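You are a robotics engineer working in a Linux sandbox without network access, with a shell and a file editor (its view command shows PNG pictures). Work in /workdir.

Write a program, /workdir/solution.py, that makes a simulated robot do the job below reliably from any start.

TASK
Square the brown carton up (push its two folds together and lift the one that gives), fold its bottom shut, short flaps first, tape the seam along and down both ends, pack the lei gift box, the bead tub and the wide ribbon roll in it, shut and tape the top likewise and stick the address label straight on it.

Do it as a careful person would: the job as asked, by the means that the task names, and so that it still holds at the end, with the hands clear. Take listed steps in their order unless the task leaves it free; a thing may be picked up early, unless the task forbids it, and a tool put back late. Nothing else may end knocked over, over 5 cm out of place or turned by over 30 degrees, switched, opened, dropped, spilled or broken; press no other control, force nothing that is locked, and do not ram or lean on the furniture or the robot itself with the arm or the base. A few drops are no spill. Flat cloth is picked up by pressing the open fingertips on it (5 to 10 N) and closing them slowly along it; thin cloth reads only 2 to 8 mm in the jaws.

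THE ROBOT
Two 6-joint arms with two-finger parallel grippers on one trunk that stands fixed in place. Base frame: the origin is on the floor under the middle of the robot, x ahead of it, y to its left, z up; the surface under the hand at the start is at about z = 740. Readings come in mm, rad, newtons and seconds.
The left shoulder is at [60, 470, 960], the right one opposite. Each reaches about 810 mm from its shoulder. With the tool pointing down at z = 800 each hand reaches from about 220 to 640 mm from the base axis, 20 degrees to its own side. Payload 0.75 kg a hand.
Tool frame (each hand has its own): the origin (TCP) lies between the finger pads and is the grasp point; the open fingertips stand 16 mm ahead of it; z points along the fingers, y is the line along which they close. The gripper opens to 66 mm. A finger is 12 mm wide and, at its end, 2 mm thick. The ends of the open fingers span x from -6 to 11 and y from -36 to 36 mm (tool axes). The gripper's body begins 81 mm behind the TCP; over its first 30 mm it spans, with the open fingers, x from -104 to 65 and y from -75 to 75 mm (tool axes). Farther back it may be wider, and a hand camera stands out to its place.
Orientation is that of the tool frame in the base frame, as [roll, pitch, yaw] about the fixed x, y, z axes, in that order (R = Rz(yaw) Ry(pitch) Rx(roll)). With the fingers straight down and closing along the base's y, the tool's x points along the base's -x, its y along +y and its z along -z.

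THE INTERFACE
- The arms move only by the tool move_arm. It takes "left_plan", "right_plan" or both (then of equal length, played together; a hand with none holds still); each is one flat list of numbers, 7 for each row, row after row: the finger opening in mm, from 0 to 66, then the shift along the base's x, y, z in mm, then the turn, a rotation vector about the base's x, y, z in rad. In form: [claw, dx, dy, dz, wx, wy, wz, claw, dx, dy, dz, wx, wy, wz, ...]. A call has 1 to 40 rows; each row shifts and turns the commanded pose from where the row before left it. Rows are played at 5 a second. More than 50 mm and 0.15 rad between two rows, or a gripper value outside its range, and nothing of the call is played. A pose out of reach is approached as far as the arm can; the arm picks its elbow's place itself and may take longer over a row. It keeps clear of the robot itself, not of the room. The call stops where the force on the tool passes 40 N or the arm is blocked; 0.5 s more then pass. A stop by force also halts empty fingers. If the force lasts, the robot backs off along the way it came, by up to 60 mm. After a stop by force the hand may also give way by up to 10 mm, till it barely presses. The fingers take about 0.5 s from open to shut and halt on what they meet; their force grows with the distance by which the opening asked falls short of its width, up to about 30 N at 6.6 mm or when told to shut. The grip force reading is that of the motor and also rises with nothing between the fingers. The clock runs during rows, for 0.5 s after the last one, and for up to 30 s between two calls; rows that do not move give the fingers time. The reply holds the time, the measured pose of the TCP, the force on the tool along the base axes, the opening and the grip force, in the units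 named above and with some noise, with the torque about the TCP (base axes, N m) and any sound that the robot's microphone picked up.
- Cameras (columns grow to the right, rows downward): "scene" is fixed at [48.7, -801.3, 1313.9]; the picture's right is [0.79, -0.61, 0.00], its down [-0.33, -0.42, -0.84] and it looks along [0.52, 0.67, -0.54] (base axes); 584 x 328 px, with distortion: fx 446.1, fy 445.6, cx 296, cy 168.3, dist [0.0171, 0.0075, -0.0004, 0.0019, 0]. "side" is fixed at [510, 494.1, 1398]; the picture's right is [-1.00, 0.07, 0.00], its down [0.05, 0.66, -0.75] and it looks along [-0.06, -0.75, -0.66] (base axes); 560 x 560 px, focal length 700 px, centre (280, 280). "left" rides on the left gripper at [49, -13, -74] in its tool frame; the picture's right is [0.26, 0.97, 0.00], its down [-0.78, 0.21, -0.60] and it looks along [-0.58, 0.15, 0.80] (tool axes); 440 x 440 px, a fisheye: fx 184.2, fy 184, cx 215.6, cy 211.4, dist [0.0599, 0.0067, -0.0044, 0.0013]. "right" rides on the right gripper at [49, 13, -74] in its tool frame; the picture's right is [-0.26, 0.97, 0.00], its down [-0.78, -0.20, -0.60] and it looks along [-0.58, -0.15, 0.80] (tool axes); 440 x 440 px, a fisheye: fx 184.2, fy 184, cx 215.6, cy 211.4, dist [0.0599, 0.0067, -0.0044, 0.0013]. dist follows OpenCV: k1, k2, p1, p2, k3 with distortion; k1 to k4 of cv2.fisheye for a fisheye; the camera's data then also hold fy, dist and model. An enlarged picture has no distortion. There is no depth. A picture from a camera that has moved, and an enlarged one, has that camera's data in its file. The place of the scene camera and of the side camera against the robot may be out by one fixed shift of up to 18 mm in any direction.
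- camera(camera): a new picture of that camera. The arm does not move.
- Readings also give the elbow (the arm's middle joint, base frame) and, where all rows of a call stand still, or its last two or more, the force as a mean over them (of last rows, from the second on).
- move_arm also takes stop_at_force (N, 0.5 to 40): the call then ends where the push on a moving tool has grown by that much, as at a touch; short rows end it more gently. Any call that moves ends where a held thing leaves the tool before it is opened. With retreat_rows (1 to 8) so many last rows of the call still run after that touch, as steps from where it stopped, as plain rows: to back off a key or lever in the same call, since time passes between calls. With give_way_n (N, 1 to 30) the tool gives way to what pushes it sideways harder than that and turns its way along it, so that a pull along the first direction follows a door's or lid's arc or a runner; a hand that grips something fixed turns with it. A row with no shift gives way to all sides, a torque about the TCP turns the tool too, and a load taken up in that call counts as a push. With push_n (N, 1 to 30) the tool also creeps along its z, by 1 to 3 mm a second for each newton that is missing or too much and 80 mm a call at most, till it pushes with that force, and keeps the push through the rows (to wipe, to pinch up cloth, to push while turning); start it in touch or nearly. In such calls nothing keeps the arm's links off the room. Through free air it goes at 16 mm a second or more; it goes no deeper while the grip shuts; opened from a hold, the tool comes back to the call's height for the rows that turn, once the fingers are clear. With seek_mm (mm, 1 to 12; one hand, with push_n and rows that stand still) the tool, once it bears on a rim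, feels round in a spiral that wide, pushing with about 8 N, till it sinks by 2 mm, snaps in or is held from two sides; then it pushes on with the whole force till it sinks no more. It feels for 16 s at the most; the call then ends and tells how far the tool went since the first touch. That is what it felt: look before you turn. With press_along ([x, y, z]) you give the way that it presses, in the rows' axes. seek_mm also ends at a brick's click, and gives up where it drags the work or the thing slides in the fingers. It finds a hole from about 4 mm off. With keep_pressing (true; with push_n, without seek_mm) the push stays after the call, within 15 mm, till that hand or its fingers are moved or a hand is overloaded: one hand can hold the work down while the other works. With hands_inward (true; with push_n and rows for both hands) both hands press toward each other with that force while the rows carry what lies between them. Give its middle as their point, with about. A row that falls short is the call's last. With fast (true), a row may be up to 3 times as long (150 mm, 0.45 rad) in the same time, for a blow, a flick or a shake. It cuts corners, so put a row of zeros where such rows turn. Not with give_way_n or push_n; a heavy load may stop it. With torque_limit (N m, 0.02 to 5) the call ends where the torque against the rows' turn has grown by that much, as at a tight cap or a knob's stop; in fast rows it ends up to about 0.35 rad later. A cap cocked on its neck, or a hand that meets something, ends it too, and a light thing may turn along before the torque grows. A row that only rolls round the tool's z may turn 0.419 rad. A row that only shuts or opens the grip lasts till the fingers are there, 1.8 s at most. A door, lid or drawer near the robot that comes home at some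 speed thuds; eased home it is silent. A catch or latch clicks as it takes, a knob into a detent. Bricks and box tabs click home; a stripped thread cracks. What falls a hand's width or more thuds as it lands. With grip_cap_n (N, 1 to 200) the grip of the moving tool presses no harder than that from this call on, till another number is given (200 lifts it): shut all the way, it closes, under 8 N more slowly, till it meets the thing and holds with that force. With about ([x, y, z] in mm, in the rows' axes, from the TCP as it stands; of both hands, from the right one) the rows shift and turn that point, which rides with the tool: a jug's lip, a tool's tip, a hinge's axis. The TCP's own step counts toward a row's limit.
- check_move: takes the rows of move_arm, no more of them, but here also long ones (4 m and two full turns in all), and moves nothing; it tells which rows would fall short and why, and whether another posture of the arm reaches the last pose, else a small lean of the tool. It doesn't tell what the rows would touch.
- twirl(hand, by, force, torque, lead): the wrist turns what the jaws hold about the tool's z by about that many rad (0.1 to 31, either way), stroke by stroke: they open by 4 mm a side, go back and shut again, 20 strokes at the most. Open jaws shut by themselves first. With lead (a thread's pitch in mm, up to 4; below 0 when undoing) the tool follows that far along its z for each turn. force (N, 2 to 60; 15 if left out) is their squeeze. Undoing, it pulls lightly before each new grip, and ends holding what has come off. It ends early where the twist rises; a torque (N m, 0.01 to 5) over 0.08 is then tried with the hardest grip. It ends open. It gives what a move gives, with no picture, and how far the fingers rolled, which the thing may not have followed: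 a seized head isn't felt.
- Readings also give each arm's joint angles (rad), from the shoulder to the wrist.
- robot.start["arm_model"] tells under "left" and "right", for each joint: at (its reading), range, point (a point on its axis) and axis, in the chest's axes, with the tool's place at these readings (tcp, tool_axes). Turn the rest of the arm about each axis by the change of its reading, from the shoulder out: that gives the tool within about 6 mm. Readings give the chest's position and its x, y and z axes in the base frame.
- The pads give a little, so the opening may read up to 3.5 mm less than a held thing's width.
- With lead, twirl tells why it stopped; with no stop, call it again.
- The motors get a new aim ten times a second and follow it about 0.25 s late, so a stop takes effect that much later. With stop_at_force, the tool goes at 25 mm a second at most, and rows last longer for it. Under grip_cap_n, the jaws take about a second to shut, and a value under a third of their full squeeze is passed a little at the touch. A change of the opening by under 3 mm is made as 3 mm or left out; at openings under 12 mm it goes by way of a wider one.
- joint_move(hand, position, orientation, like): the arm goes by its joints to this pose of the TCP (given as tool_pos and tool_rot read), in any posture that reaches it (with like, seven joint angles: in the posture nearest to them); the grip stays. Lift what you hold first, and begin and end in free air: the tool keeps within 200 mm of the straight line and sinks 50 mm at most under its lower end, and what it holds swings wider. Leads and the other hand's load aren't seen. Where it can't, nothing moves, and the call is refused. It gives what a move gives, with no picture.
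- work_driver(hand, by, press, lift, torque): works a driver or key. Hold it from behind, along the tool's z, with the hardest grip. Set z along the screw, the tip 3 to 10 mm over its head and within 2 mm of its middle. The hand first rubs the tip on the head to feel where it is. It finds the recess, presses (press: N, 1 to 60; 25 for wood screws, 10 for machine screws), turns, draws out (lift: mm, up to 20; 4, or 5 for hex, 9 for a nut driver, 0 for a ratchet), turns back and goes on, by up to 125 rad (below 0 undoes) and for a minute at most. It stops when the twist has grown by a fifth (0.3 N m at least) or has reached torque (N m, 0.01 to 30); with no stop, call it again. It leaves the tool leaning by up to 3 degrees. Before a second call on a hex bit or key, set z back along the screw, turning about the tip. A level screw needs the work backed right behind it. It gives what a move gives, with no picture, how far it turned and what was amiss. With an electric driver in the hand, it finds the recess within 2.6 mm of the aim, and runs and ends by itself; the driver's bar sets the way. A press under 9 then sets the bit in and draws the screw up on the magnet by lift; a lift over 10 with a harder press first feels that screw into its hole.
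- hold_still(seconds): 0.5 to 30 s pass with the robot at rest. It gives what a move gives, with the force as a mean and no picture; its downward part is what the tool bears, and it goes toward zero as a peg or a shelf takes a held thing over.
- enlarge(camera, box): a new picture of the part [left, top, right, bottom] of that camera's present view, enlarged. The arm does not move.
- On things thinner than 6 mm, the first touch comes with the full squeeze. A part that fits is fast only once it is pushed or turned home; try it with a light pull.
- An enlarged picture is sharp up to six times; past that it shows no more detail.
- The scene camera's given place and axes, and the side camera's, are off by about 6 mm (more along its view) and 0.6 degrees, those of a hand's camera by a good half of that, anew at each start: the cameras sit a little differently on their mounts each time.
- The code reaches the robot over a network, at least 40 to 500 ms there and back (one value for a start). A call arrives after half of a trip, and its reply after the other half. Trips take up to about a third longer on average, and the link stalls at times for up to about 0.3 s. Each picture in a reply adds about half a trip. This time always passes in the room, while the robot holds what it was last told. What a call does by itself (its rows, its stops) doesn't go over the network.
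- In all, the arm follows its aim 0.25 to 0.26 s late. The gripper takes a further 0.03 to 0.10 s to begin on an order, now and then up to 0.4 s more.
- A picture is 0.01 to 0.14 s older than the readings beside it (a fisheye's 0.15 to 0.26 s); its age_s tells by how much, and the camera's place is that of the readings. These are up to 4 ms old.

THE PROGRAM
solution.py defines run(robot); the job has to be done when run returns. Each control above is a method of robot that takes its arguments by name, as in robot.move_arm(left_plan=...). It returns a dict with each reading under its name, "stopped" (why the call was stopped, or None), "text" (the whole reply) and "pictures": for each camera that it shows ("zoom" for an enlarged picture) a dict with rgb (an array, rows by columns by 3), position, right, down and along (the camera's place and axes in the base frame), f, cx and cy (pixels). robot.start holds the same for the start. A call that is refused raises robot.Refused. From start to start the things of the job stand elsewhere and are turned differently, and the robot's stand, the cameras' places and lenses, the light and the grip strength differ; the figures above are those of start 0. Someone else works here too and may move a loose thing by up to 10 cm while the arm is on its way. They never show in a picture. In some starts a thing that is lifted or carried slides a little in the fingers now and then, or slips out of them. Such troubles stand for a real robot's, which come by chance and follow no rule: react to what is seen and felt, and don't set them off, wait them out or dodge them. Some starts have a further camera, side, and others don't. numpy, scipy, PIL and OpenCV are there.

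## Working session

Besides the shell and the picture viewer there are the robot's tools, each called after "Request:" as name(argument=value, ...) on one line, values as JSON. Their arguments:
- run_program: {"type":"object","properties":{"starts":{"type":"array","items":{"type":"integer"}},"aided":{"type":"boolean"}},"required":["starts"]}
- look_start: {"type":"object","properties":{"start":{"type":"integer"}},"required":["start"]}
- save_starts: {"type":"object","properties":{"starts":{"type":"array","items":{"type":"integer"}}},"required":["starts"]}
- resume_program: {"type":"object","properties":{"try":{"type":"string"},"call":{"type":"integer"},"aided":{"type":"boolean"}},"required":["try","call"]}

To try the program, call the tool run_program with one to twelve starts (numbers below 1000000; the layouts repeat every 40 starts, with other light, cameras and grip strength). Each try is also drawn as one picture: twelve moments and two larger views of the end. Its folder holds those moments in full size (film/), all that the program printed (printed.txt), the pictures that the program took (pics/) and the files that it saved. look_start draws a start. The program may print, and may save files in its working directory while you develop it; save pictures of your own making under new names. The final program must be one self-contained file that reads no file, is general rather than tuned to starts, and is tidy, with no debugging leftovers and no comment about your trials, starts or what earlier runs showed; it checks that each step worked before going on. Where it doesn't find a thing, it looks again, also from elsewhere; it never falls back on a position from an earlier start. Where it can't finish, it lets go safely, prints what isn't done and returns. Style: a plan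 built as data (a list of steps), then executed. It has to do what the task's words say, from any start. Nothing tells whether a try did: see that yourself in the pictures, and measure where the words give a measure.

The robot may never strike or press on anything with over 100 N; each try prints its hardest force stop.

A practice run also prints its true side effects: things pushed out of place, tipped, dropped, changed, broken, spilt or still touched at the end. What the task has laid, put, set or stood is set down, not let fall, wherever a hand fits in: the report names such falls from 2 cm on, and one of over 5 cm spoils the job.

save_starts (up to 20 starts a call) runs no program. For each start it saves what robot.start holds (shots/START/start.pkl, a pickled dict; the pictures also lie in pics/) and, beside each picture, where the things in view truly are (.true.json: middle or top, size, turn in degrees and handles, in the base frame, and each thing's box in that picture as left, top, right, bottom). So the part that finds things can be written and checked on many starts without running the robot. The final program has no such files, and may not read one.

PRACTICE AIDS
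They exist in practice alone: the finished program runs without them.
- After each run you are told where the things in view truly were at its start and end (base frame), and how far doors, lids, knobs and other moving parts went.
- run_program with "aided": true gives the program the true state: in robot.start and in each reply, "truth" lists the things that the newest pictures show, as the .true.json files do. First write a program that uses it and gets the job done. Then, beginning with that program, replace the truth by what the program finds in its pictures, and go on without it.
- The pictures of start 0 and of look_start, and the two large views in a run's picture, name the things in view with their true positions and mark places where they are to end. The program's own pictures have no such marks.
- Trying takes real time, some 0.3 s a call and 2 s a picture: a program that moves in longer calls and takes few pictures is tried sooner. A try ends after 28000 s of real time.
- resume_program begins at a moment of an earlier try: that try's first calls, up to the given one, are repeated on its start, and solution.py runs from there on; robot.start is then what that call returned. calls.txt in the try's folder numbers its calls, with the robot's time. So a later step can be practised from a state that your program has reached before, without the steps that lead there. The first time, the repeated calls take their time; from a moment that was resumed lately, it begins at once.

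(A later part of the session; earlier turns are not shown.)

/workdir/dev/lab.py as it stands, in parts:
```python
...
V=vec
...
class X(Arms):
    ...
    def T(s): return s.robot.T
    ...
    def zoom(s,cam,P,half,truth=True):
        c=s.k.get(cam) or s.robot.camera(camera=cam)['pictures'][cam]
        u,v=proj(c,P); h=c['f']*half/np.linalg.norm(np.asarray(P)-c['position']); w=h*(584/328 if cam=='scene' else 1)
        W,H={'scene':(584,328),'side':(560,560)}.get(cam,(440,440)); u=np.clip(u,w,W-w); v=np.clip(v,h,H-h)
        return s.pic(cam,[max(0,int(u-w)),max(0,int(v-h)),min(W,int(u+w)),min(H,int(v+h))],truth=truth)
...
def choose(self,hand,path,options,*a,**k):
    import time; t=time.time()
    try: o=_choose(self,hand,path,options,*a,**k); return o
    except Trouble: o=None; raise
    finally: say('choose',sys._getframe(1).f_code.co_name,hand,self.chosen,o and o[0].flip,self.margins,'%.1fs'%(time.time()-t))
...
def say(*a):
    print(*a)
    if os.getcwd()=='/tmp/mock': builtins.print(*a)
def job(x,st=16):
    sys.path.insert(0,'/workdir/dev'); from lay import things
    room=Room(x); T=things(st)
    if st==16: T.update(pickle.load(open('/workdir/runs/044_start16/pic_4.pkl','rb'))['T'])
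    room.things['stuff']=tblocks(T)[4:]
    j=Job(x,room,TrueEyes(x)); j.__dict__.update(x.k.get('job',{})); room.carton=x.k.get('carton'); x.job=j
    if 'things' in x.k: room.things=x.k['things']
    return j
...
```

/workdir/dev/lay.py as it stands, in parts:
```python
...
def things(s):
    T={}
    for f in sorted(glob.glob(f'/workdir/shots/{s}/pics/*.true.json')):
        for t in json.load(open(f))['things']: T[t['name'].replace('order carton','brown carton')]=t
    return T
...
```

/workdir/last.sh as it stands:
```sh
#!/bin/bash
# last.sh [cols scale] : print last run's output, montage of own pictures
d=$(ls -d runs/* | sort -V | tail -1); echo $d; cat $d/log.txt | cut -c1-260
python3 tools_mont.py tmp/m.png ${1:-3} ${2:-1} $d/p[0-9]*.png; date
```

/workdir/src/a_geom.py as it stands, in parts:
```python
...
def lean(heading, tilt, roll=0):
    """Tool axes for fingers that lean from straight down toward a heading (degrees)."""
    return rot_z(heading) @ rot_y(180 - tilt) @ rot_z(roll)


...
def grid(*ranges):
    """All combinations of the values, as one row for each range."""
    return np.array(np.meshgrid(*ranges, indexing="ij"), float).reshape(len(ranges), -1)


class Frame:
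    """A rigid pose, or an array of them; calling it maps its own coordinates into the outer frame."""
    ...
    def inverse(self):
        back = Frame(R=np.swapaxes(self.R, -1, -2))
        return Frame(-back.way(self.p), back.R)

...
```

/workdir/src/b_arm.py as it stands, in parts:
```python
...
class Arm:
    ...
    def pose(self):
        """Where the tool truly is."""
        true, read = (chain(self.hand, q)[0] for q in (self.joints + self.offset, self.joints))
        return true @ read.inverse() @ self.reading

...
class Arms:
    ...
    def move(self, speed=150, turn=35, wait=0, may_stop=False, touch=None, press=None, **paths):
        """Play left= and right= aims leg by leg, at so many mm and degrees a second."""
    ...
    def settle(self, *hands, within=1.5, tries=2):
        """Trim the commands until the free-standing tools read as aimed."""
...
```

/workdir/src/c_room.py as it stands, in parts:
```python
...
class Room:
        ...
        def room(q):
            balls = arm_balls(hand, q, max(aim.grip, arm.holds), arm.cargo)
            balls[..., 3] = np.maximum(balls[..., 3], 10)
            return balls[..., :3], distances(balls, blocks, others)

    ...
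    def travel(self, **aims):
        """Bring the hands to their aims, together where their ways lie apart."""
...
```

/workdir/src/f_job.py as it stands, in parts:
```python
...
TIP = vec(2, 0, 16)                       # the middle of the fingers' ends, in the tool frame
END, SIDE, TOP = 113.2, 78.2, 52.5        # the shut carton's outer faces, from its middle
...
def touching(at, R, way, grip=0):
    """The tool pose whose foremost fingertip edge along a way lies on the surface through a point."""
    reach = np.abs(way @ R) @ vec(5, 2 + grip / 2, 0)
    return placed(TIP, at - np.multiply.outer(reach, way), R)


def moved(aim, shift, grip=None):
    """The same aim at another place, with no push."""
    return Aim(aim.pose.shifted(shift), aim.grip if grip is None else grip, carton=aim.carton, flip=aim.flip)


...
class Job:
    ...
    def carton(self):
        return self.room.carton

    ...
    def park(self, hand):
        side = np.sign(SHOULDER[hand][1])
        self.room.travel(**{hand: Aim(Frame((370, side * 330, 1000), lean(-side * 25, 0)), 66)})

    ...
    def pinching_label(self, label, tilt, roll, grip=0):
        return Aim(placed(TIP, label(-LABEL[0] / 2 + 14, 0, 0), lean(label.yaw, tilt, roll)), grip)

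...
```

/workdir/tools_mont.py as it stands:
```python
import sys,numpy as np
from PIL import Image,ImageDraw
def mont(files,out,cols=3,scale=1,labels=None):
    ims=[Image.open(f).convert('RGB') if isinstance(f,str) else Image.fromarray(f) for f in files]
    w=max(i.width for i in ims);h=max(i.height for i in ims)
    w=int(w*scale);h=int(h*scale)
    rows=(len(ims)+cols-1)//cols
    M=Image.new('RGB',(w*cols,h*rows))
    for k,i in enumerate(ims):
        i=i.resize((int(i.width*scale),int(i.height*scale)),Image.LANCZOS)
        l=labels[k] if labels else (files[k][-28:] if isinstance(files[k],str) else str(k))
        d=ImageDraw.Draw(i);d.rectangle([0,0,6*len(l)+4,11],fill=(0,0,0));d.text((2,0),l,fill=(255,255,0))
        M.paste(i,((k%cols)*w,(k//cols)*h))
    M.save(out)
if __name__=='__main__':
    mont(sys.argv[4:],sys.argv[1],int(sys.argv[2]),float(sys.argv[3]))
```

Request:
resume_program(try="106_start16", call=431, aided=true)

```text
start 16: the program ran to its end; ended at 1143 s after 129 calls; force stops 0; side effects: order label is still touched; picture: runs/107_start16/film.png
truly, at the start (base frame, mm): brown carton middle [479.0, -87.0, 742.0], turned -92.0 degrees; lei gift box middle [495.0, 193.0, 763.0], turned -97.0 degrees; brown carton inside top [434.0, -86.0, 818.0], turned -92.0 degrees; bead tub middle [427.0, 246.0, 767.0], turned -99.0 degrees; wide ribbon roll middle [414.0, 165.0, 764.0], turned -109.0 degrees; address label middle [626.0, 151.0, 815.0], turned -99.0 degrees; order tray middle [455.0, 199.0, 746.0], turned -99.0 degrees; brown carton front bottom flap middle [390.0, -84.0, 742.0], turned to 0.0 degrees (shut 90.0, open 0.0); brown carton back bottom flap middle [386.0, -234.0, 751.0], turned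 to 0.0 degrees (shut 90.0, open 0.0); brown carton left bottom flap middle [395.0, -49.0, 748.0], turned to 0.0 degrees (shut 90.0, open 0.0); brown carton right bottom flap middle [388.0, -269.0, 744.0], turned to -0.0 degrees (shut 90.0, open 0.0); brown carton back wall middle [474.0, -237.0, 751.0], turned to 178.0 degrees (shut 90.0, open 0.0); brown carton left wall middle [480.0, -52.0, 748.0], turned to 2.0 degrees (shut 90.0, open 0.0); brown carton right wall middle [473.0, -272.0, 744.0], turned to 2.0 degrees (shut 90.0, open 0.0); label feeder middle [651.0, 146.0, 777.0], turned -99.0 degrees; brown carton left top flap middle [565.0, -54.0, 748.0], turned to 0.0 degrees (shut 90.0, open 0.0)
truly, at the end (base frame, mm): brown carton middle [440.0, -139.0, 792.0], turned -50.0 degrees; bead tub middle [353.0, -211.0, 804.0], turned -80.0 degrees; wide ribbon roll middle [401.0, -170.0, 802.0], turned -82.0 degrees; address label middle [498.0, 170.0, 840.0], turned -99.0 degrees; red tape gun middle [486.0, -617.0, 769.0], turned -2.0 degrees; order tray middle [455.0, 199.0, 746.0], turned -99.0 degrees; label feeder middle [651.0, 146.0, 777.0], turned -99.0 degrees; folded teal t-shirt middle [540.0, -875.0, 771.0], turned -89.0 degrees; folded teal t-shirt middle [550.0, -871.0, 750.0], turned -91.0 degrees; brown carton left wall middle [311.0, -105.0, 792.0], turned to 87.4 degrees (shut 90.0, open 0.0); brown carton left top flap middle [337.0, -133.0, 838.0], turned to 91.4 degrees (shut 90.0, open 0.0); brown carton front top flap middle [411.0, -163.0, 843.0], turned to 90.4 degrees (shut 90.0, open 0.0); brown carton right wall middle [455.0, -276.0, 792.0], turned to 87.4 degrees (shut 90.0, open 0.0); brown carton right top flap middle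 [429.0, -248.0, 838.0], turned to 91.4 degrees (shut 90.0, open 0.0); brown carton right bottom flap middle [429.0, -248.0, 746.0], turned to 89.9 degrees (shut 90.0, open 0.0); brown carton back top flap middle [356.0, -218.0, 843.0], turned to 90.3 degrees (shut 90.0, open 0.0)
truly, parts that move: brown carton front bottom flap turns from 90 (shut) to 0 (open) degrees: 0 at the start, 0 to 90.2 on the way, 90 at the end; brown carton back bottom flap turns from 90 (shut) to 0 (open) degrees: 0 at the start, 0 to 90.2 on the way, 90 at the end; brown carton left bottom flap turns from 90 (shut) to 0 (open) degrees: 0 at the start, 0 to 89.9 on the way, 89.8 at the end; brown carton right bottom flap turns from 90 (shut) to 0 (open) degrees: -0 at the start, -0 to 90 on the way, 89.9 at the end; brown carton back wall turns from 90 (shut) to 0 (open) degrees: 178 at the start, 92.5 to 178 on the way, 92.6 at the end; brown carton left wall turns from 90 (shut) to 0 (open) degrees: 2 at the start, 2 to 87.5 on the way, 87.4 at the end; brown carton right wall turns from 90 (shut) to 0 (open) degrees: 2 at the start, 2 to 87.5 on the way, 87.4 at the end; brown carton left top flap turns from 90 (shut) to 0 (open) degrees: 0 at the start, 0 to 91.8 on the way, 91.4 at the end
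```

```bash
cd /workdir; ./last.sh 5 0.6 | grep -v ^choose | sed 's/B[bflr]=[0-9.]* //g; s/labe\[.*t0 //; s/.name.: .address label.,//'
```

```text
runs/107_start16
  carton [ 391.6 -198.2  792. ] -52.0 [1.0, 91.6, -51.1, 90.5]
436 TRUTH Tf=-50.4 Tl=90.4 Tr=91.5 wl=87.5 wr=87.5 carton[452, -151, 793] y-52 t90
bead[362, -220, 805]y-82t0 ribb[412, -181, 802]y-84t0 2.3 35.7
438 TRUTH Tf=29 Tl=90.4 Tr=91.5 wl=87.5 wr=87.5 carton[450, -151, 792] y-52 t90
bead[361, -220, 805]y-82t0 ribb[411, -181, 802]y-84t0 2.3 35.7
440 TRUTH Tf=5.4 Tl=90.4 Tr=91.5 wl=87.5 wr=87.5 carton[450, -154, 792] y-52 t90
bead[359, -222, 805]y-82t0 ribb[409, -183, 802]y-84t0 40.3 35.7
  carton [ 389.6 -201.2  792. ] -52.0 [1.0, 91.5, 5.4, 90.4]
   None [37.2 60. ] [-2.9 -2.8  0.9] [0.0, -0.06, 0.05]
   None [67.4 57.2] [-2.8 -3.1  1.3] [0.01, -0.02, 0.03]
   None [89.5 54.1] [-1.  -1.7  1.6] [-0.05, 0.04, -0.02]
453 TRUTH Tf=90.4 Tl=90.4 Tr=91.5 wl=87.5 wr=87.5 carton[444, -149, 792] y-51 t90
bead[355, -219, 805]y-81t0 ribb[404, -179, 802]y-83t0 0.0 59.8
457 TRUTH Tb=90.4 Tf=90.4 Tl=90.4 Tr=91.5 wl=87.5 wr=87.5 carton[443, -148, 792] y-51 t90
bead[355, -219, 805]y-81t0 ribb[404, -178, 802]y-83t0 0.0 59.8
459 TRUTH Tb=52.3 Tf=53.2 Tl=90.4 Tr=91.5 wl=87.4 wr=87.4 carton[443, -147, 792] y-51 t90
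bead[355, -218, 805]y-81t0 ribb[404, -178, 802]y-82t0 0.0 59.8
  carton [ 383.5 -195.2  792. ] -51.0 [52.3, 91.5, 53.2, 90.4]
   [139.2  12.5 -58. ] [ 6.2 11.1  3.5] [ 7.2 -2.3 -7. ] [-0.15, -0.1, 0.08]
   [139.2  12.5 -58. ] [-0.8 -2.6 -2.1] [-5.6  0.8 -2.9] [-0.06, -0.19, 0.0]
   [125.2  12.5 -58. ] [-1.7  7.7  6.3] [11.6 -7.8 -5.4] [-0.64, -0.67, -0.06]
   [125.2  44.5 -58. ] [-0.1  6.5  2.4] [ 6.2 -6.1 -7.1] [-0.83, -0.76, -0.03]
   [126.2  72.5 -50. ] [-0.1 -0.1 -8.9] [ 6.4 -2.1 -5.4] [-0.05, -0.13, 0.08]
   [126.2  72.5 -50. ] [-0.3 -0.7 -3.1] [ 7.1 -1.6 -6.1] [-0.11, -0.12, 0.11]
   [ 91.2  72.5 -30. ] [ 8.5 -7.9 -1.3] [ 4.6 -0.5 -5.1] [0.01, -0.03, 0.04]
   [ 91.2  72.5 -30. ] [ 2.8  3.2 -1.3] [-4.1  0.6 -3.5] [0.01, -0.14, -0.06]
   [ 91.2  64.5 -20. ] [ 2.7  1.7 -0.3] [ 4.2 -0.7  3.5] [0.63, 0.34, 0.0]
   [60.  64.5 -5. ] [8.  3.3 0.8] [4.1 0.6 7.5] [0.56, 0.31, 0.03]
   [30.  64.5  0. ] [2.  7.  0.5] [3.1 0.  9.2] [0.34, 0.24, 0.03]
   [-30.   64.5   5. ] [6.7 2.8 0.1] [ 1.  -0.2  7. ] [0.16, 0.27, 0.03]
   [-70.   64.5  10. ] [-6.9 -0.4 -0.3] [ 0.5 -3.5  8.7] [-0.01, -0.1, 0.04]
   [-103.2   64.5   12. ] [ 1.3 -1.   0.2] [-0.3 -3.7  8.7] [-0.02, -0.08, 0.06]
   [-133.2   67.5   64. ] [-5.7  3.7  1.7] [ 0.3 -5.3 -3.9] [0.26, 0.25, 0.0]
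   [-133.2   67.5   64. ] [-4.5 -1.5  1.8] [-1.3  3.7 -4.4] [0.26, 0.14, -0.08]
   [-133.2   38.5   74. ] [-4.4  3.7  5.7] [-1.1 -4.  -2. ] [0.37, 0.34, -0.02]
   [-133.2   38.5   74. ] [-3.7  1.1  2.3] [ 0.1 -5.5 -2.9] [0.35, 0.33, 0.01]
   [-125.2   38.5   74. ] [5.  1.  2.5] [-7.  13.5 -5.9] [0.79, 0.74, 0.07]
   [-125.2    4.5   66. ] [0.1 8.1 1.7] [-5.8 12.  -5.7] [0.77, 0.54, -0.05]
   [-200.2   32.5   55. ] [-7.6  0.9 -3.1] [ 1.4 -5.2 -3.7] [0.27, 0.11, 0.03]
   [-200.2   32.5   55. ] [-2.9 -2.8 -2. ] [ 0.8 -4.2 -4.7] [0.22, 0.12, -0.11]
533 TRUTH Tb=90.3 Tf=90.4 Tl=91.4 Tr=91.4 wl=87.4 wr=87.4 carton[440, -139, 792] y-50 t90
bead[353, -211, 804]y-80t0 ribb[401, -170, 802]y-82t0 0.0 22.9
539 TRUTH Tb=90.3 Tf=90.4 Tl=91.4 Tr=91.4 wl=87.4 wr=87.4 carton[440, -139, 792] y-50 t90
bead[353, -211, 804]y-80t0 ribb[401, -170, 802]y-82t0 0.0 59.8
  carton [ 381.3 -188.2  792. ] -50.0 [90.3, 91.4, 90.4, 91.4]
540 TRUTH Tb=90.3 Tf=90.4 Tl=91.4 Tr=91.4 wl=87.4 wr=87.4 carton[440, -139, 792] y-50 t90
{ 'centre': [626.0, 151.0, 815.0], 'size': [76.0, 114.0, 0.0], 'yaw': -99.0, 'tilt': 0, 'foot_top_z': [814.0, 816.0]} 26.0 [-1.2  0.7 -0.3] [584.7 158.3 814.4]
{ 'centre': [628.0, 150.0, 823.0], 'size': [76.0, 114.0, 0.0], 'yaw': -99.0, 'tilt': 0, 'foot_top_z': [815.0, 831.0]} 0.0 [-2.1  1.6  1.1] [587.7 157.1 825.4]
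{ 'centre': [606.0, 153.0, 824.0], 'size': [76.0, 114.0, 0.0], 'yaw': -99.0, 'tilt': 3, 'foot_top_z': [815.0, 834.0]} 0.0 [ 3.1 -2.5 -2.2] [566.6 160.5 828. ]
{ 'centre': [565.0, 159.0, 832.0], 'size': [76.0, 114.0, 0.0], 'yaw': -99.0, 'tilt': 17, 'foot_top_z': [815.0, 849.0]} 0.0 [ 3.  -2.7 -2.1] [526.3 166.3 842.6]
{ 'centre': [498.0, 170.0, 840.0], 'size': [76.0, 114.0, 0.0], 'yaw': -99.0, 'tilt': 40, 'foot_top_z': [806.0, 874.0]} 0.0 [ 2.2 -1.4 -2.7] [468.1 176.  867.7]
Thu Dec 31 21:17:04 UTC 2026
```

View /workdir/tmp/m.png

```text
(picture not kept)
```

```bash
cd /workdir
cat > solution.py <<'E'
import sys; sys.path.insert(0,'/workdir/dev')
from lab import *
@guarded
def run(robot):
    x=X(robot,('107_start16',560)); L=x['left']; R=x['right']; x.quiet=True
    j=job(x); room=j.room; box=j.carton.pose; del room.things['label']
    goal=box@Frame((0,37,TOP))
    def note(s=1):
        x.zoom('side',goal(-15,0,10),95,False); t=x.T.get('address label')
        if s: x.zoom('scene',goal(-15,0,15),65,False)
        say(x.robot.n,t and (goal.inverse()(V(*t['centre'])),t['yaw']+90-box.yaw,t['tilt'],t['foot_top_z']),L.width,L.force,goal.inverse()(L.pose(TIP)))
    def at(dx,z,g=0): return j.pinching_label(goal@Frame((dx,0,z)),*j.label_hold,g)
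    x.move(left=moved(L.aim,90*UP)); j.park('right')
    room.travel(left=at(21,100)); x.move(left=at(21,72)); x.settle('left'); note()
    for dx,z in ((17,54),(7,30),(0,3)):
        x.move(left=at(dx,z),speed=30,wait=1); note()
    def path(h,t,r): return [Aim(touching(goal(px,0,0),lean(box.yaw+h,t,r),-UP),40,-6*UP) for px in (45,0)]
    P=room.choose('right',path,grid((180,),(10,20,30),(0,180)),least=-9)
    room.travel(right=moved(P[0],30*UP))
    for p in P[::-1]: x.move(right=[moved(p,15*UP),moved(p,0),p,p,p],speed=50); note(0); x.move(right=moved(p,15*UP)) if p is P[1] else 0
    x.move(left=[at(0,7,10)]*5); note(0)
    x.move(left=at(-12,8,10),speed=20,wait=1); note(0)
    x.move(left=at(-40,14,10),speed=30,wait=1); note(0)
    x.move(right=moved(P[0],80*UP),left=at(-60,60,10)); note()
E
python3 dev/mock.py 16 2>&1 | tail -4
```

```text
585 (array([-199.4,  282.7,   -4.5]), np.float64(41.0), 40, [806.0, 874.0]) 10.0 [0. 0. 0.] [-54.6   0.9   8.1]
587 (array([-199.4,  282.7,   -4.5]), np.float64(41.0), 40, [806.0, 874.0]) 10.0 [0. 0. 0.] [-82.7   0.8  14.1]
590 (array([-199.4,  282.7,   -4.5]), np.float64(41.0), 40, [806.0, 874.0]) 10.0 [0. 0. 0.] [-102.7    0.8   60.1]
mock ok
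```

Request:
resume_program(try="107_start16", call=560, aided=true)

```text
start 16: the program ran to its end; ended at 1186 s after 32 calls; force stops 0; side effects: none; picture: runs/108_start16/film.png
truly, at the start (base frame, mm): brown carton middle [479.0, -87.0, 742.0], turned -92.0 degrees; lei gift box middle [495.0, 193.0, 763.0], turned -97.0 degrees; brown carton inside top [434.0, -86.0, 818.0], turned -92.0 degrees; bead tub middle [427.0, 246.0, 767.0], turned -99.0 degrees; wide ribbon roll middle [414.0, 165.0, 764.0], turned -109.0 degrees; address label middle [626.0, 151.0, 815.0], turned -99.0 degrees; order tray middle [455.0, 199.0, 746.0], turned -99.0 degrees; brown carton front bottom flap middle [390.0, -84.0, 742.0], turned to 0.0 degrees (shut 90.0, open 0.0); brown carton back bottom flap middle [386.0, -234.0, 751.0], turned to 0.0 degrees (shut 90.0, open 0.0); brown carton left bottom flap middle [395.0, -49.0, 748.0], turned to 0.0 degrees (shut 90.0, open 0.0); brown carton right bottom flap middle [388.0, -269.0, 744.0], turned to -0.0 degrees (shut 90.0, open 0.0); brown carton back wall middle [474.0, -237.0, 751.0], turned to 178.0 degrees (shut 90.0, open 0.0); brown carton left wall middle [480.0, -52.0, 748.0], turned to 2.0 degrees (shut 90.0, open 0.0); brown carton right wall middle [473.0, -272.0, 744.0], turned to 2.0 degrees (shut 90.0, open 0.0); label feeder middle [651.0, 146.0, 777.0], turned -99.0 degrees; brown carton left top flap middle [565.0, -54.0, 748.0], turned to 0.0 degrees (shut 90.0, open 0.0)
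truly, at the end (base frame, mm): brown carton middle [439.0, -138.0, 792.0], turned -50.0 degrees; bead tub middle [351.0, -210.0, 804.0], turned -80.0 degrees; wide ribbon roll middle [400.0, -169.0, 801.0], turned -82.0 degrees; address label middle [410.0, -166.0, 845.0], turned -140.0 degrees; brown carton left top flap middle [336.0, -132.0, 838.0], turned to 91.3 degrees (shut 90.0, open 0.0); brown carton front top flap middle [410.0, -163.0, 843.0], turned to 90.4 degrees (shut 90.0, open 0.0); brown carton right top flap middle [428.0, -247.0, 838.0], turned to 91.4 degrees (shut 90.0, open 0.0); brown carton left wall middle [311.0, -104.0, 792.0], turned to 87.4 degrees (shut 90.0, open 0.0); brown carton back top flap middle [355.0, -217.0, 843.0], turned to 90.2 degrees (shut 90.0, open 0.0); brown carton right wall middle [453.0, -276.0, 792.0], turned to 87.4 degrees (shut 90.0, open 0.0); brown carton back wall middle [325.0, -241.0, 792.0], turned to 92.6 degrees (shut 90.0, open 0.0); brown carton right bottom flap middle [428.0, -247.0, 746.0], turned to 89.9 degrees (shut 90.0, open 0.0); order tray middle [455.0, 199.0, 746.0], turned -99.0 degrees; carton leaflet middle [789.0, -198.0, 873.0], turned -88.0 degrees; label feeder middle [651.0, 146.0, 777.0], turned -99.0 degrees
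truly, parts that move: brown carton front bottom flap turns from 90 (shut) to 0 (open) degrees: 0 at the start, 0 to 90.2 on the way, 90 at the end; brown carton back bottom flap turns from 90 (shut) to 0 (open) degrees: 0 at the start, 0 to 90.2 on the way, 90 at the end; brown carton left bottom flap turns from 90 (shut) to 0 (open) degrees: 0 at the start, 0 to 89.9 on the way, 89.7 at the end; brown carton right bottom flap turns from 90 (shut) to 0 (open) degrees: -0 at the start, -0 to 90 on the way, 89.9 at the end; brown carton back wall turns from 90 (shut) to 0 (open) degrees: 178 at the start, 92.5 to 178 on the way, 92.6 at the end; brown carton left wall turns from 90 (shut) to 0 (open) degrees: 2 at the start, 2 to 87.5 on the way, 87.4 at the end; brown carton right wall turns from 90 (shut) to 0 (open) degrees: 2 at the start, 2 to 87.5 on the way, 87.4 at the end; brown carton left top flap turns from 90 (shut) to 0 (open) degrees: 0 at the start, 0 to 91.8 on the way, 91.3 at the end
```

```bash
cd /workdir; ./last.sh 5 0.6
```

```text
runs/108_start16
568 (array([10.6, -0.6, 41.5]), np.float64(0.0), 41, [851.0, 920.0]) 0.0 [ 0.8 -1.1  1.2] [-22.8   0.5  69. ]
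571 (array([10. , -1.4, 30.5]), np.float64(-1.0), 34, [844.0, 905.0]) 0.0 [ 0.1 -0.9  1.7] [-26.6  -0.4  53.4]
574 (array([ 6.4, -1. , 18.5]), np.float64(0.0), 19, [844.0, 881.0]) 0.0 [0.7 0.  1.2] [-35.8   0.5  29.7]
577 (array([3.5, 0.2, 8.5]), np.float64(0.0), 0, [844.0, 861.0]) 0.0 [0.4 1.4 4.5] [-40.6   1.4   9.5]
choose run right [180.  10. 180.] 1 [120.6  48.2  37.   28.1] 0.0s
580 (array([3.5, 0.2, 8.5]), np.float64(0.0), 0, [844.0, 861.0]) 0.0 [ 2.  -1.1  4.4] [-40.7   1.6   9.3]
583 (array([3.5, 0.2, 8.5]), np.float64(0.0), 0, [844.0, 861.0]) 0.0 [ 1.8 -2.5  4.2] [-40.6   1.7   9.3]
585 (array([2. , 0. , 3.5]), np.float64(0.0), 0, [844.0, 852.0]) 10.1 [ 2.  -3.6 -2.9] [-43.    1.4   6.2]
587 (array([1.3, 0.7, 0.5]), np.float64(0.0), 0, [844.0, 846.0]) 10.1 [ 2.3 -4.4 -2.4] [-54.7   1.7   7.5]
589 (array([1.3, 0.7, 0.5]), np.float64(0.0), 0, [844.0, 846.0]) 10.1 [ 2.5 -4.8 -2. ] [-83.5   0.7  13.7]
592 (array([ 1.4, -0.7,  0.5]), np.float64(0.0), 0, [844.0, 846.0]) 10.1 [ 2.6 -4.4 -3. ] [-103.9   -0.3   58.6]
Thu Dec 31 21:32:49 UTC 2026
```

View /workdir/tmp/m.png

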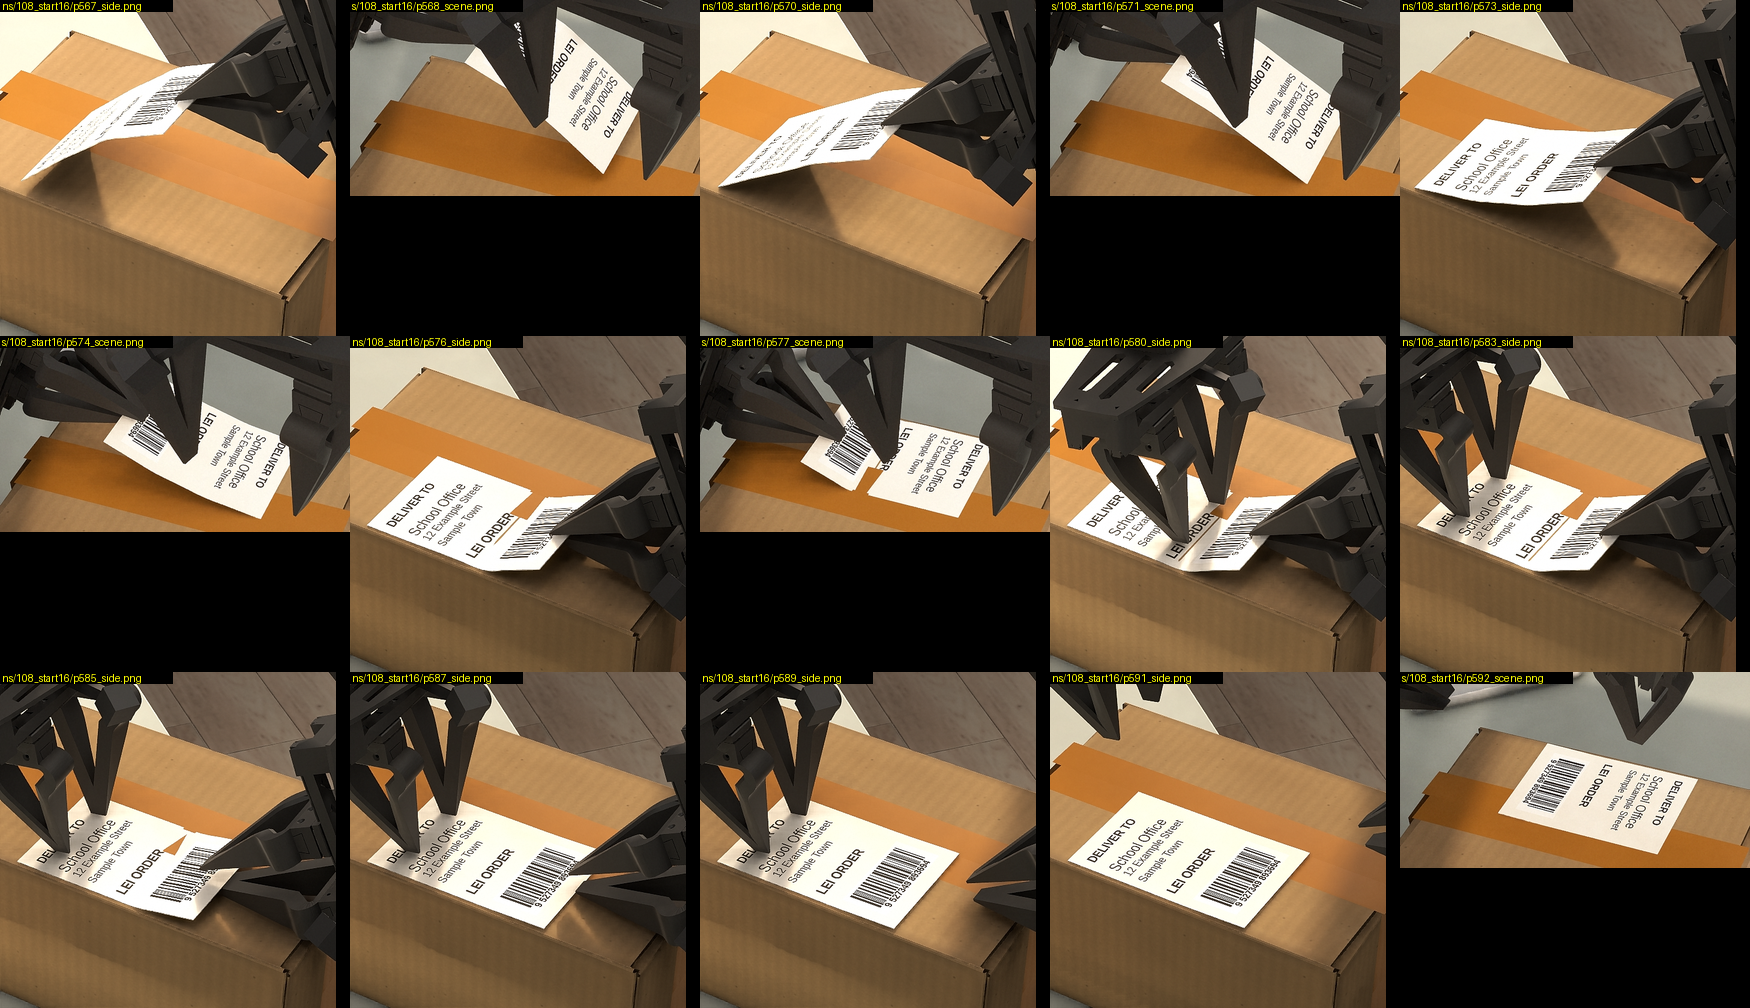

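```bash
cd /workdir
python3 - <<'E'
from PIL import Image,ImageDraw
W=Image.new('RGB',(5*380,8*214))
for s in range(40):
    im=Image.open(f'shots/{s}/pics/000_scene.png').resize((380,214)); ImageDraw.Draw(im).text((3,3),str(s),fill='yellow'); W.paste(im,(s%5*380,s//5*214))
W.save('tmp/m.png')
E
cat dev/sfm.py dev/sfm2.py runs/044_start16/solution.py; ls shots/0/pics
```

```text
import sys,glob,pickle,cv2,time; sys.path.insert(0,'/workdir/src')
from b_arm import *
from PIL import Image
import scipy.sparse as sp, scipy.sparse.linalg as spl
np.set_printoptions(precision=1,suppress=True,linewidth=200)
def load(d):
    P=[]
    for f in sorted(glob.glob(d+'/p[0-9]*.png')):
        n=int(f.split('/p')[-1][:3]); m=pickle.load(open(f'{d}/pic_{n}.pkl','rb')); m['rgb']=np.array(Image.open(f)); c=m['pic']
        m['F']=Frame(c['position'],Rotation.from_matrix(np.column_stack([c['right'],c['down'],c['along']])).as_matrix()); P.append(m)
    return P
def rays(c,uv):
    K=np.array([[c['f'],0,c['cx']],[0,c.get('fy',c['f']),c['cy']],[0,0,1]]); 
    if c.get('model')=='fisheye':
        m=(uv-[c['cx'],c['cy']])/[c['f'],c['fy']]; td=np.linalg.norm(m,axis=1); t=td.copy(); k=c['dist']
        for _ in range(12): t=td/(1+k[0]*t**2+k[1]*t**4+k[2]*t**6+k[3]*t**8)
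        return np.column_stack([m*(np.sin(t)/td)[:,None],np.cos(t)])
    m=cv2.undistortPoints(uv[:,None].astype(float),K,np.array(c.get('dist',[0]*5),float))[:,0]; r=np.column_stack([m,np.ones(len(m))]); return r/np.linalg.norm(r,axis=1)[:,None]
def feats(P):
    masks={}
    for h in HANDS:
        I=np.array([p['rgb'].mean(2) for p in P if p['cam']==h]); masks[h]=cv2.erode((np.percentile(I,85,axis=0)>115).astype(np.uint8),np.ones((9,9)))
    S=cv2.SIFT_create(contrastThreshold=0.015,enable_precise_upscale=True)
    for p in P:
        k,d=S.detectAndCompute(cv2.cvtColor(p['rgb'],cv2.COLOR_RGB2GRAY),masks.get(p['cam'])); p['uv']=np.array([a.pt for a in k]); p['d']=np.sqrt(d/d.sum(1)[:,None]); p['ray']=rays(p['pic'],p['uv'])
def epi(Fa,Fb,ra,rb):
    a=ra@Fa.R.T; b=rb@Fb.R.T; t=unit(Fb.p-Fa.p); na=np.cross(t,a); nb=np.cross(t,b)
    e=(na*b).sum(1)/np.sqrt((na**2).sum(1)+(nb**2).sum(1)+1e-9); front=(a@t-b@t)
    return e,front,(na*nb).sum(1)
def match(P):
    M=[]
    for i,a in enumerate(P):
        for j in range(i):
            b=P[j]; s=a['d']@b['d'].T; k=s.argmax(1); top=np.sqrt(np.maximum(2-2*np.sort(s,1)[:,-2:],0)); g=np.where((top[:,1]<0.8*top[:,0])&(s.argmax(0)[k]==np.arange(len(k))))[0]
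            if len(g)==0: continue
            e,f,sd=epi(a['F'],b['F'],a['ray'][g],b['ray'][k[g]]); g=g[(abs(e)<0.08)&(f>-0.05)&(sd>0)]
            if len(g)>=6: M.append((i,j,g,k[g]))
    return M
def pert(F,x): return Frame(F.p+x[:3],rot(x[3:]/1000)@F.R)
def solve_epi(P,M):
    X=np.zeros((len(P),6))
    for sc in (0.04,0.03,0.02,0.015,0.01,0.007,0.005,0.004,0.003,0.003,0.002,0.002,0.002):
        w0=np.tile(1/np.array([8,8,8,35,35,35.])**2,len(P)); H=np.diag(w0); g=w0*X.ravel()
        Fs=[[pert(p['F'],x)]+[pert(p['F'],x+0.1*e) for e in np.eye(6)] for p,x in zip(P,X)]
        for i,j,a,b in M:
            ra,rb=P[i]['ray'][a],P[j]['ray'][b]; e=epi(Fs[i][0],Fs[j][0],ra,rb)[0]
            J=(np.array([epi(F,Fs[j][0],ra,rb)[0] for F in Fs[i][1:]]+[epi(Fs[i][0],F,ra,rb)[0] for F in Fs[j][1:]])-e).T/0.1
            w=1/(1+(e/sc)**2)**2/sc**2; ix=np.r_[6*i:6*i+6,6*j:6*j+6]; H[np.ix_(ix,ix)]+=J.T@(J*w[:,None]); g[ix]+=J.T@(w*e)
        X-=np.linalg.solve(H,g).reshape(-1,6)
    for p,x in zip(P,X): p['G']=pert(p['F'],x)
if __name__=='__main__':
  for s in (16,37,13):
    t=time.time(); P=load(f'/workdir/runs/044_start{s}'); feats(P); M=match(P); solve_epi(P,M)
    E=[epi(P[i]['G'],P[j]['G'],P[i]['ray'][a],P[j]['ray'][b])[0] for i,j,a,b in M]; n=np.zeros(len(P),int)
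    for (i,j,_,_),e in zip(M,E): n[[i,j]]+=(abs(e)<0.004).sum()
    e=np.concatenate(E); print(s,len(M),len(e),(abs(e)<0.004).mean(),np.median(abs(e)),n,time.time()-t)
    for p,k in zip(P,n): del p['rgb'],p['d']; p['n']=k
    pickle.dump((P,M),open(f'/workdir/tmp/sfm{s}.pkl','wb'))
import sys; sys.path.insert(0,'/workdir/dev')
from sfm import *
from scipy.optimize import least_squares
def prep(P,M):
    for p in P:
        if p['cam'] in HANDS:
            h=p['cam']; a=Arm(h,p['r']); p['q']=a.q; p['tool']=a.pose; p['mount']=a.pose.inverse()@p['F']; p['w']=own_weight(*chain(h,a.q))
    I,J,A,B=[],[],[],[]
    for i,j,a,b in M:
        e=epi(P[i]['G'],P[j]['G'],P[i]['ray'][a],P[j]['ray'][b])[0]; g=abs(e)<0.005
        if g.sum()<6 or g.mean()<0.4: continue
        I+=[i]*g.sum(); J+=[j]*g.sum(); A.append(P[i]['ray'][a[g]]); B.append(P[j]['ray'][b[g]])
    return np.array(I),np.array(J),np.vstack(A),np.vstack(B)
def epiall(Fs,D):
    I,J,A,B=D; R=np.array([F.R for F in Fs]); p=np.array([F.p for F in Fs])
    a=np.einsum('nij,nj->ni',R[I],A); b=np.einsum('nij,nj->ni',R[J],B); t=p[J]-p[I]; t/=np.linalg.norm(t,axis=1)[:,None]
    na=np.cross(t,a); nb=np.cross(t,b); return (na*b).sum(1)/np.sqrt((na**2).sum(1)+(nb**2).sum(1)+1e-9)
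def truetool(p,y):
    return pert(Frame(),np.r_[y[24:27],0,0,0])@chain(p['cam'],p['q']+(y[:6]+y[6:12]*p['w']/1000+y[18:24]*np.tanh(p['w']/50))/1000)[0]
N=27
def poses(P,x):
    Fs=[]
    for p in P:
        c=p['cam']
        if c in HANDS:
            y=x[N*HANDS.index(c):][:N]; Fs.append(truetool(p,y)@pert(p['mount'],y[12:18]))
        else: Fs.append(pert(p['F'],x[2*N+6*(c=='side'):][:6]))
    return Fs
if __name__=='__main__':
  for s in (16,37,13):
    P,M=pickle.load(open(f'/workdir/tmp/sfm{s}.pkl','rb')); D=prep(P,M)
    print(s,'free',1000*np.median(abs(epiall([p['G'] for p in P],D))))
    for name,fl,bl,bs in (('off',0,0,0),('flex',1,0,0),('flex+bl',1,1,0),('all',1,1,1)):
        sg=np.r_[np.tile(np.r_[[60]*6,np.array([0,10,10,30,30,30])*fl,[3]*3,[7]*3,np.array([0,0,0,10,10,10])*bl,[5*bs]*3],2),np.tile([12,12,12,12,12,12],2)]+1e-6
        f=lambda u: np.r_[(lambda e:np.sign(e)*np.sqrt(2*np.log1p(e*e/2)))(epiall(poses(P,u*sg),D)/0.001),u]
        r=least_squares(f,np.zeros(len(sg)),max_nfev=25); x=r.x*sg
        print(' ',name,'%.3f'%(1000*np.median(abs(epiall(poses(P,x),D)))),int(r.cost))
        if name in('off','flex+bl','all'):
          for k in (0,1): y=x[N*k:][:N]; print('    off',y[:6],'flex',y[7:12],'mount',y[12:18],'bl',y[21:24],'base',y[24:27])
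          print('    fixed',x[2*N:])
        pickle.dump(x,open(f'/workdir/tmp/cal{s}_{name}.pkl','wb'))
import sys; sys.path.insert(0,'/workdir/dev')
from lab import *
@guarded
def run(robot):
    x=X(robot); x.quiet=True; rng=np.random.default_rng(1)
    PTS=np.array([[0,33,16],[0,-33,16],[-118,0,-92],[-118,0,-137],[62,0,-80],[0,76,-90],[0,-76,-90],[0,0,-200]])
    def ok(h,T):
        P=T(PTS); s=1 if h=='left' else -1
        return P[:,0].min()>215 and P[:,0].max()<600 and P[:,2].min()>835 and (s*(P[:,1]+110)).min()>25
    def pick(h):
        s=1 if h=='left' else -1
        while True:
            T=Frame((rng.uniform(270,540),-110+s*rng.uniform(30,380),rng.uniform(850,1080)),lean(rng.uniform(-180,180),rng.uniform(0,65),rng.uniform(-180,180)))
            Q=postures(h,T)
            if not Q or not in_range(Q[0],0.15) or Q[0][4]<0.3 or abs(Q[0][3])>1.9 or np.abs(Q[0]-x[h].q).max()>2.2: continue
            path=x[h].swing(T,66,flip=0)
            if all(ok(h,a.pose) for a in path[2:]+path[-1:]): return path
    for c in ('left','right','scene','side'): x.pic(c)
    for k in range(29):
        x.move(left=pick('left'),right=pick('right'),speed=240,turn=42,wait=2,may_stop=True)
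        x.pic('left'); x.pic('right')
000_left.json
000_left.png
000_left.true.json
000_right.json
000_right.png
000_right.true.json
000_scene.json
000_scene.png
000_scene.true.json
000_side.json
000_side.png
000_side.true.json
```

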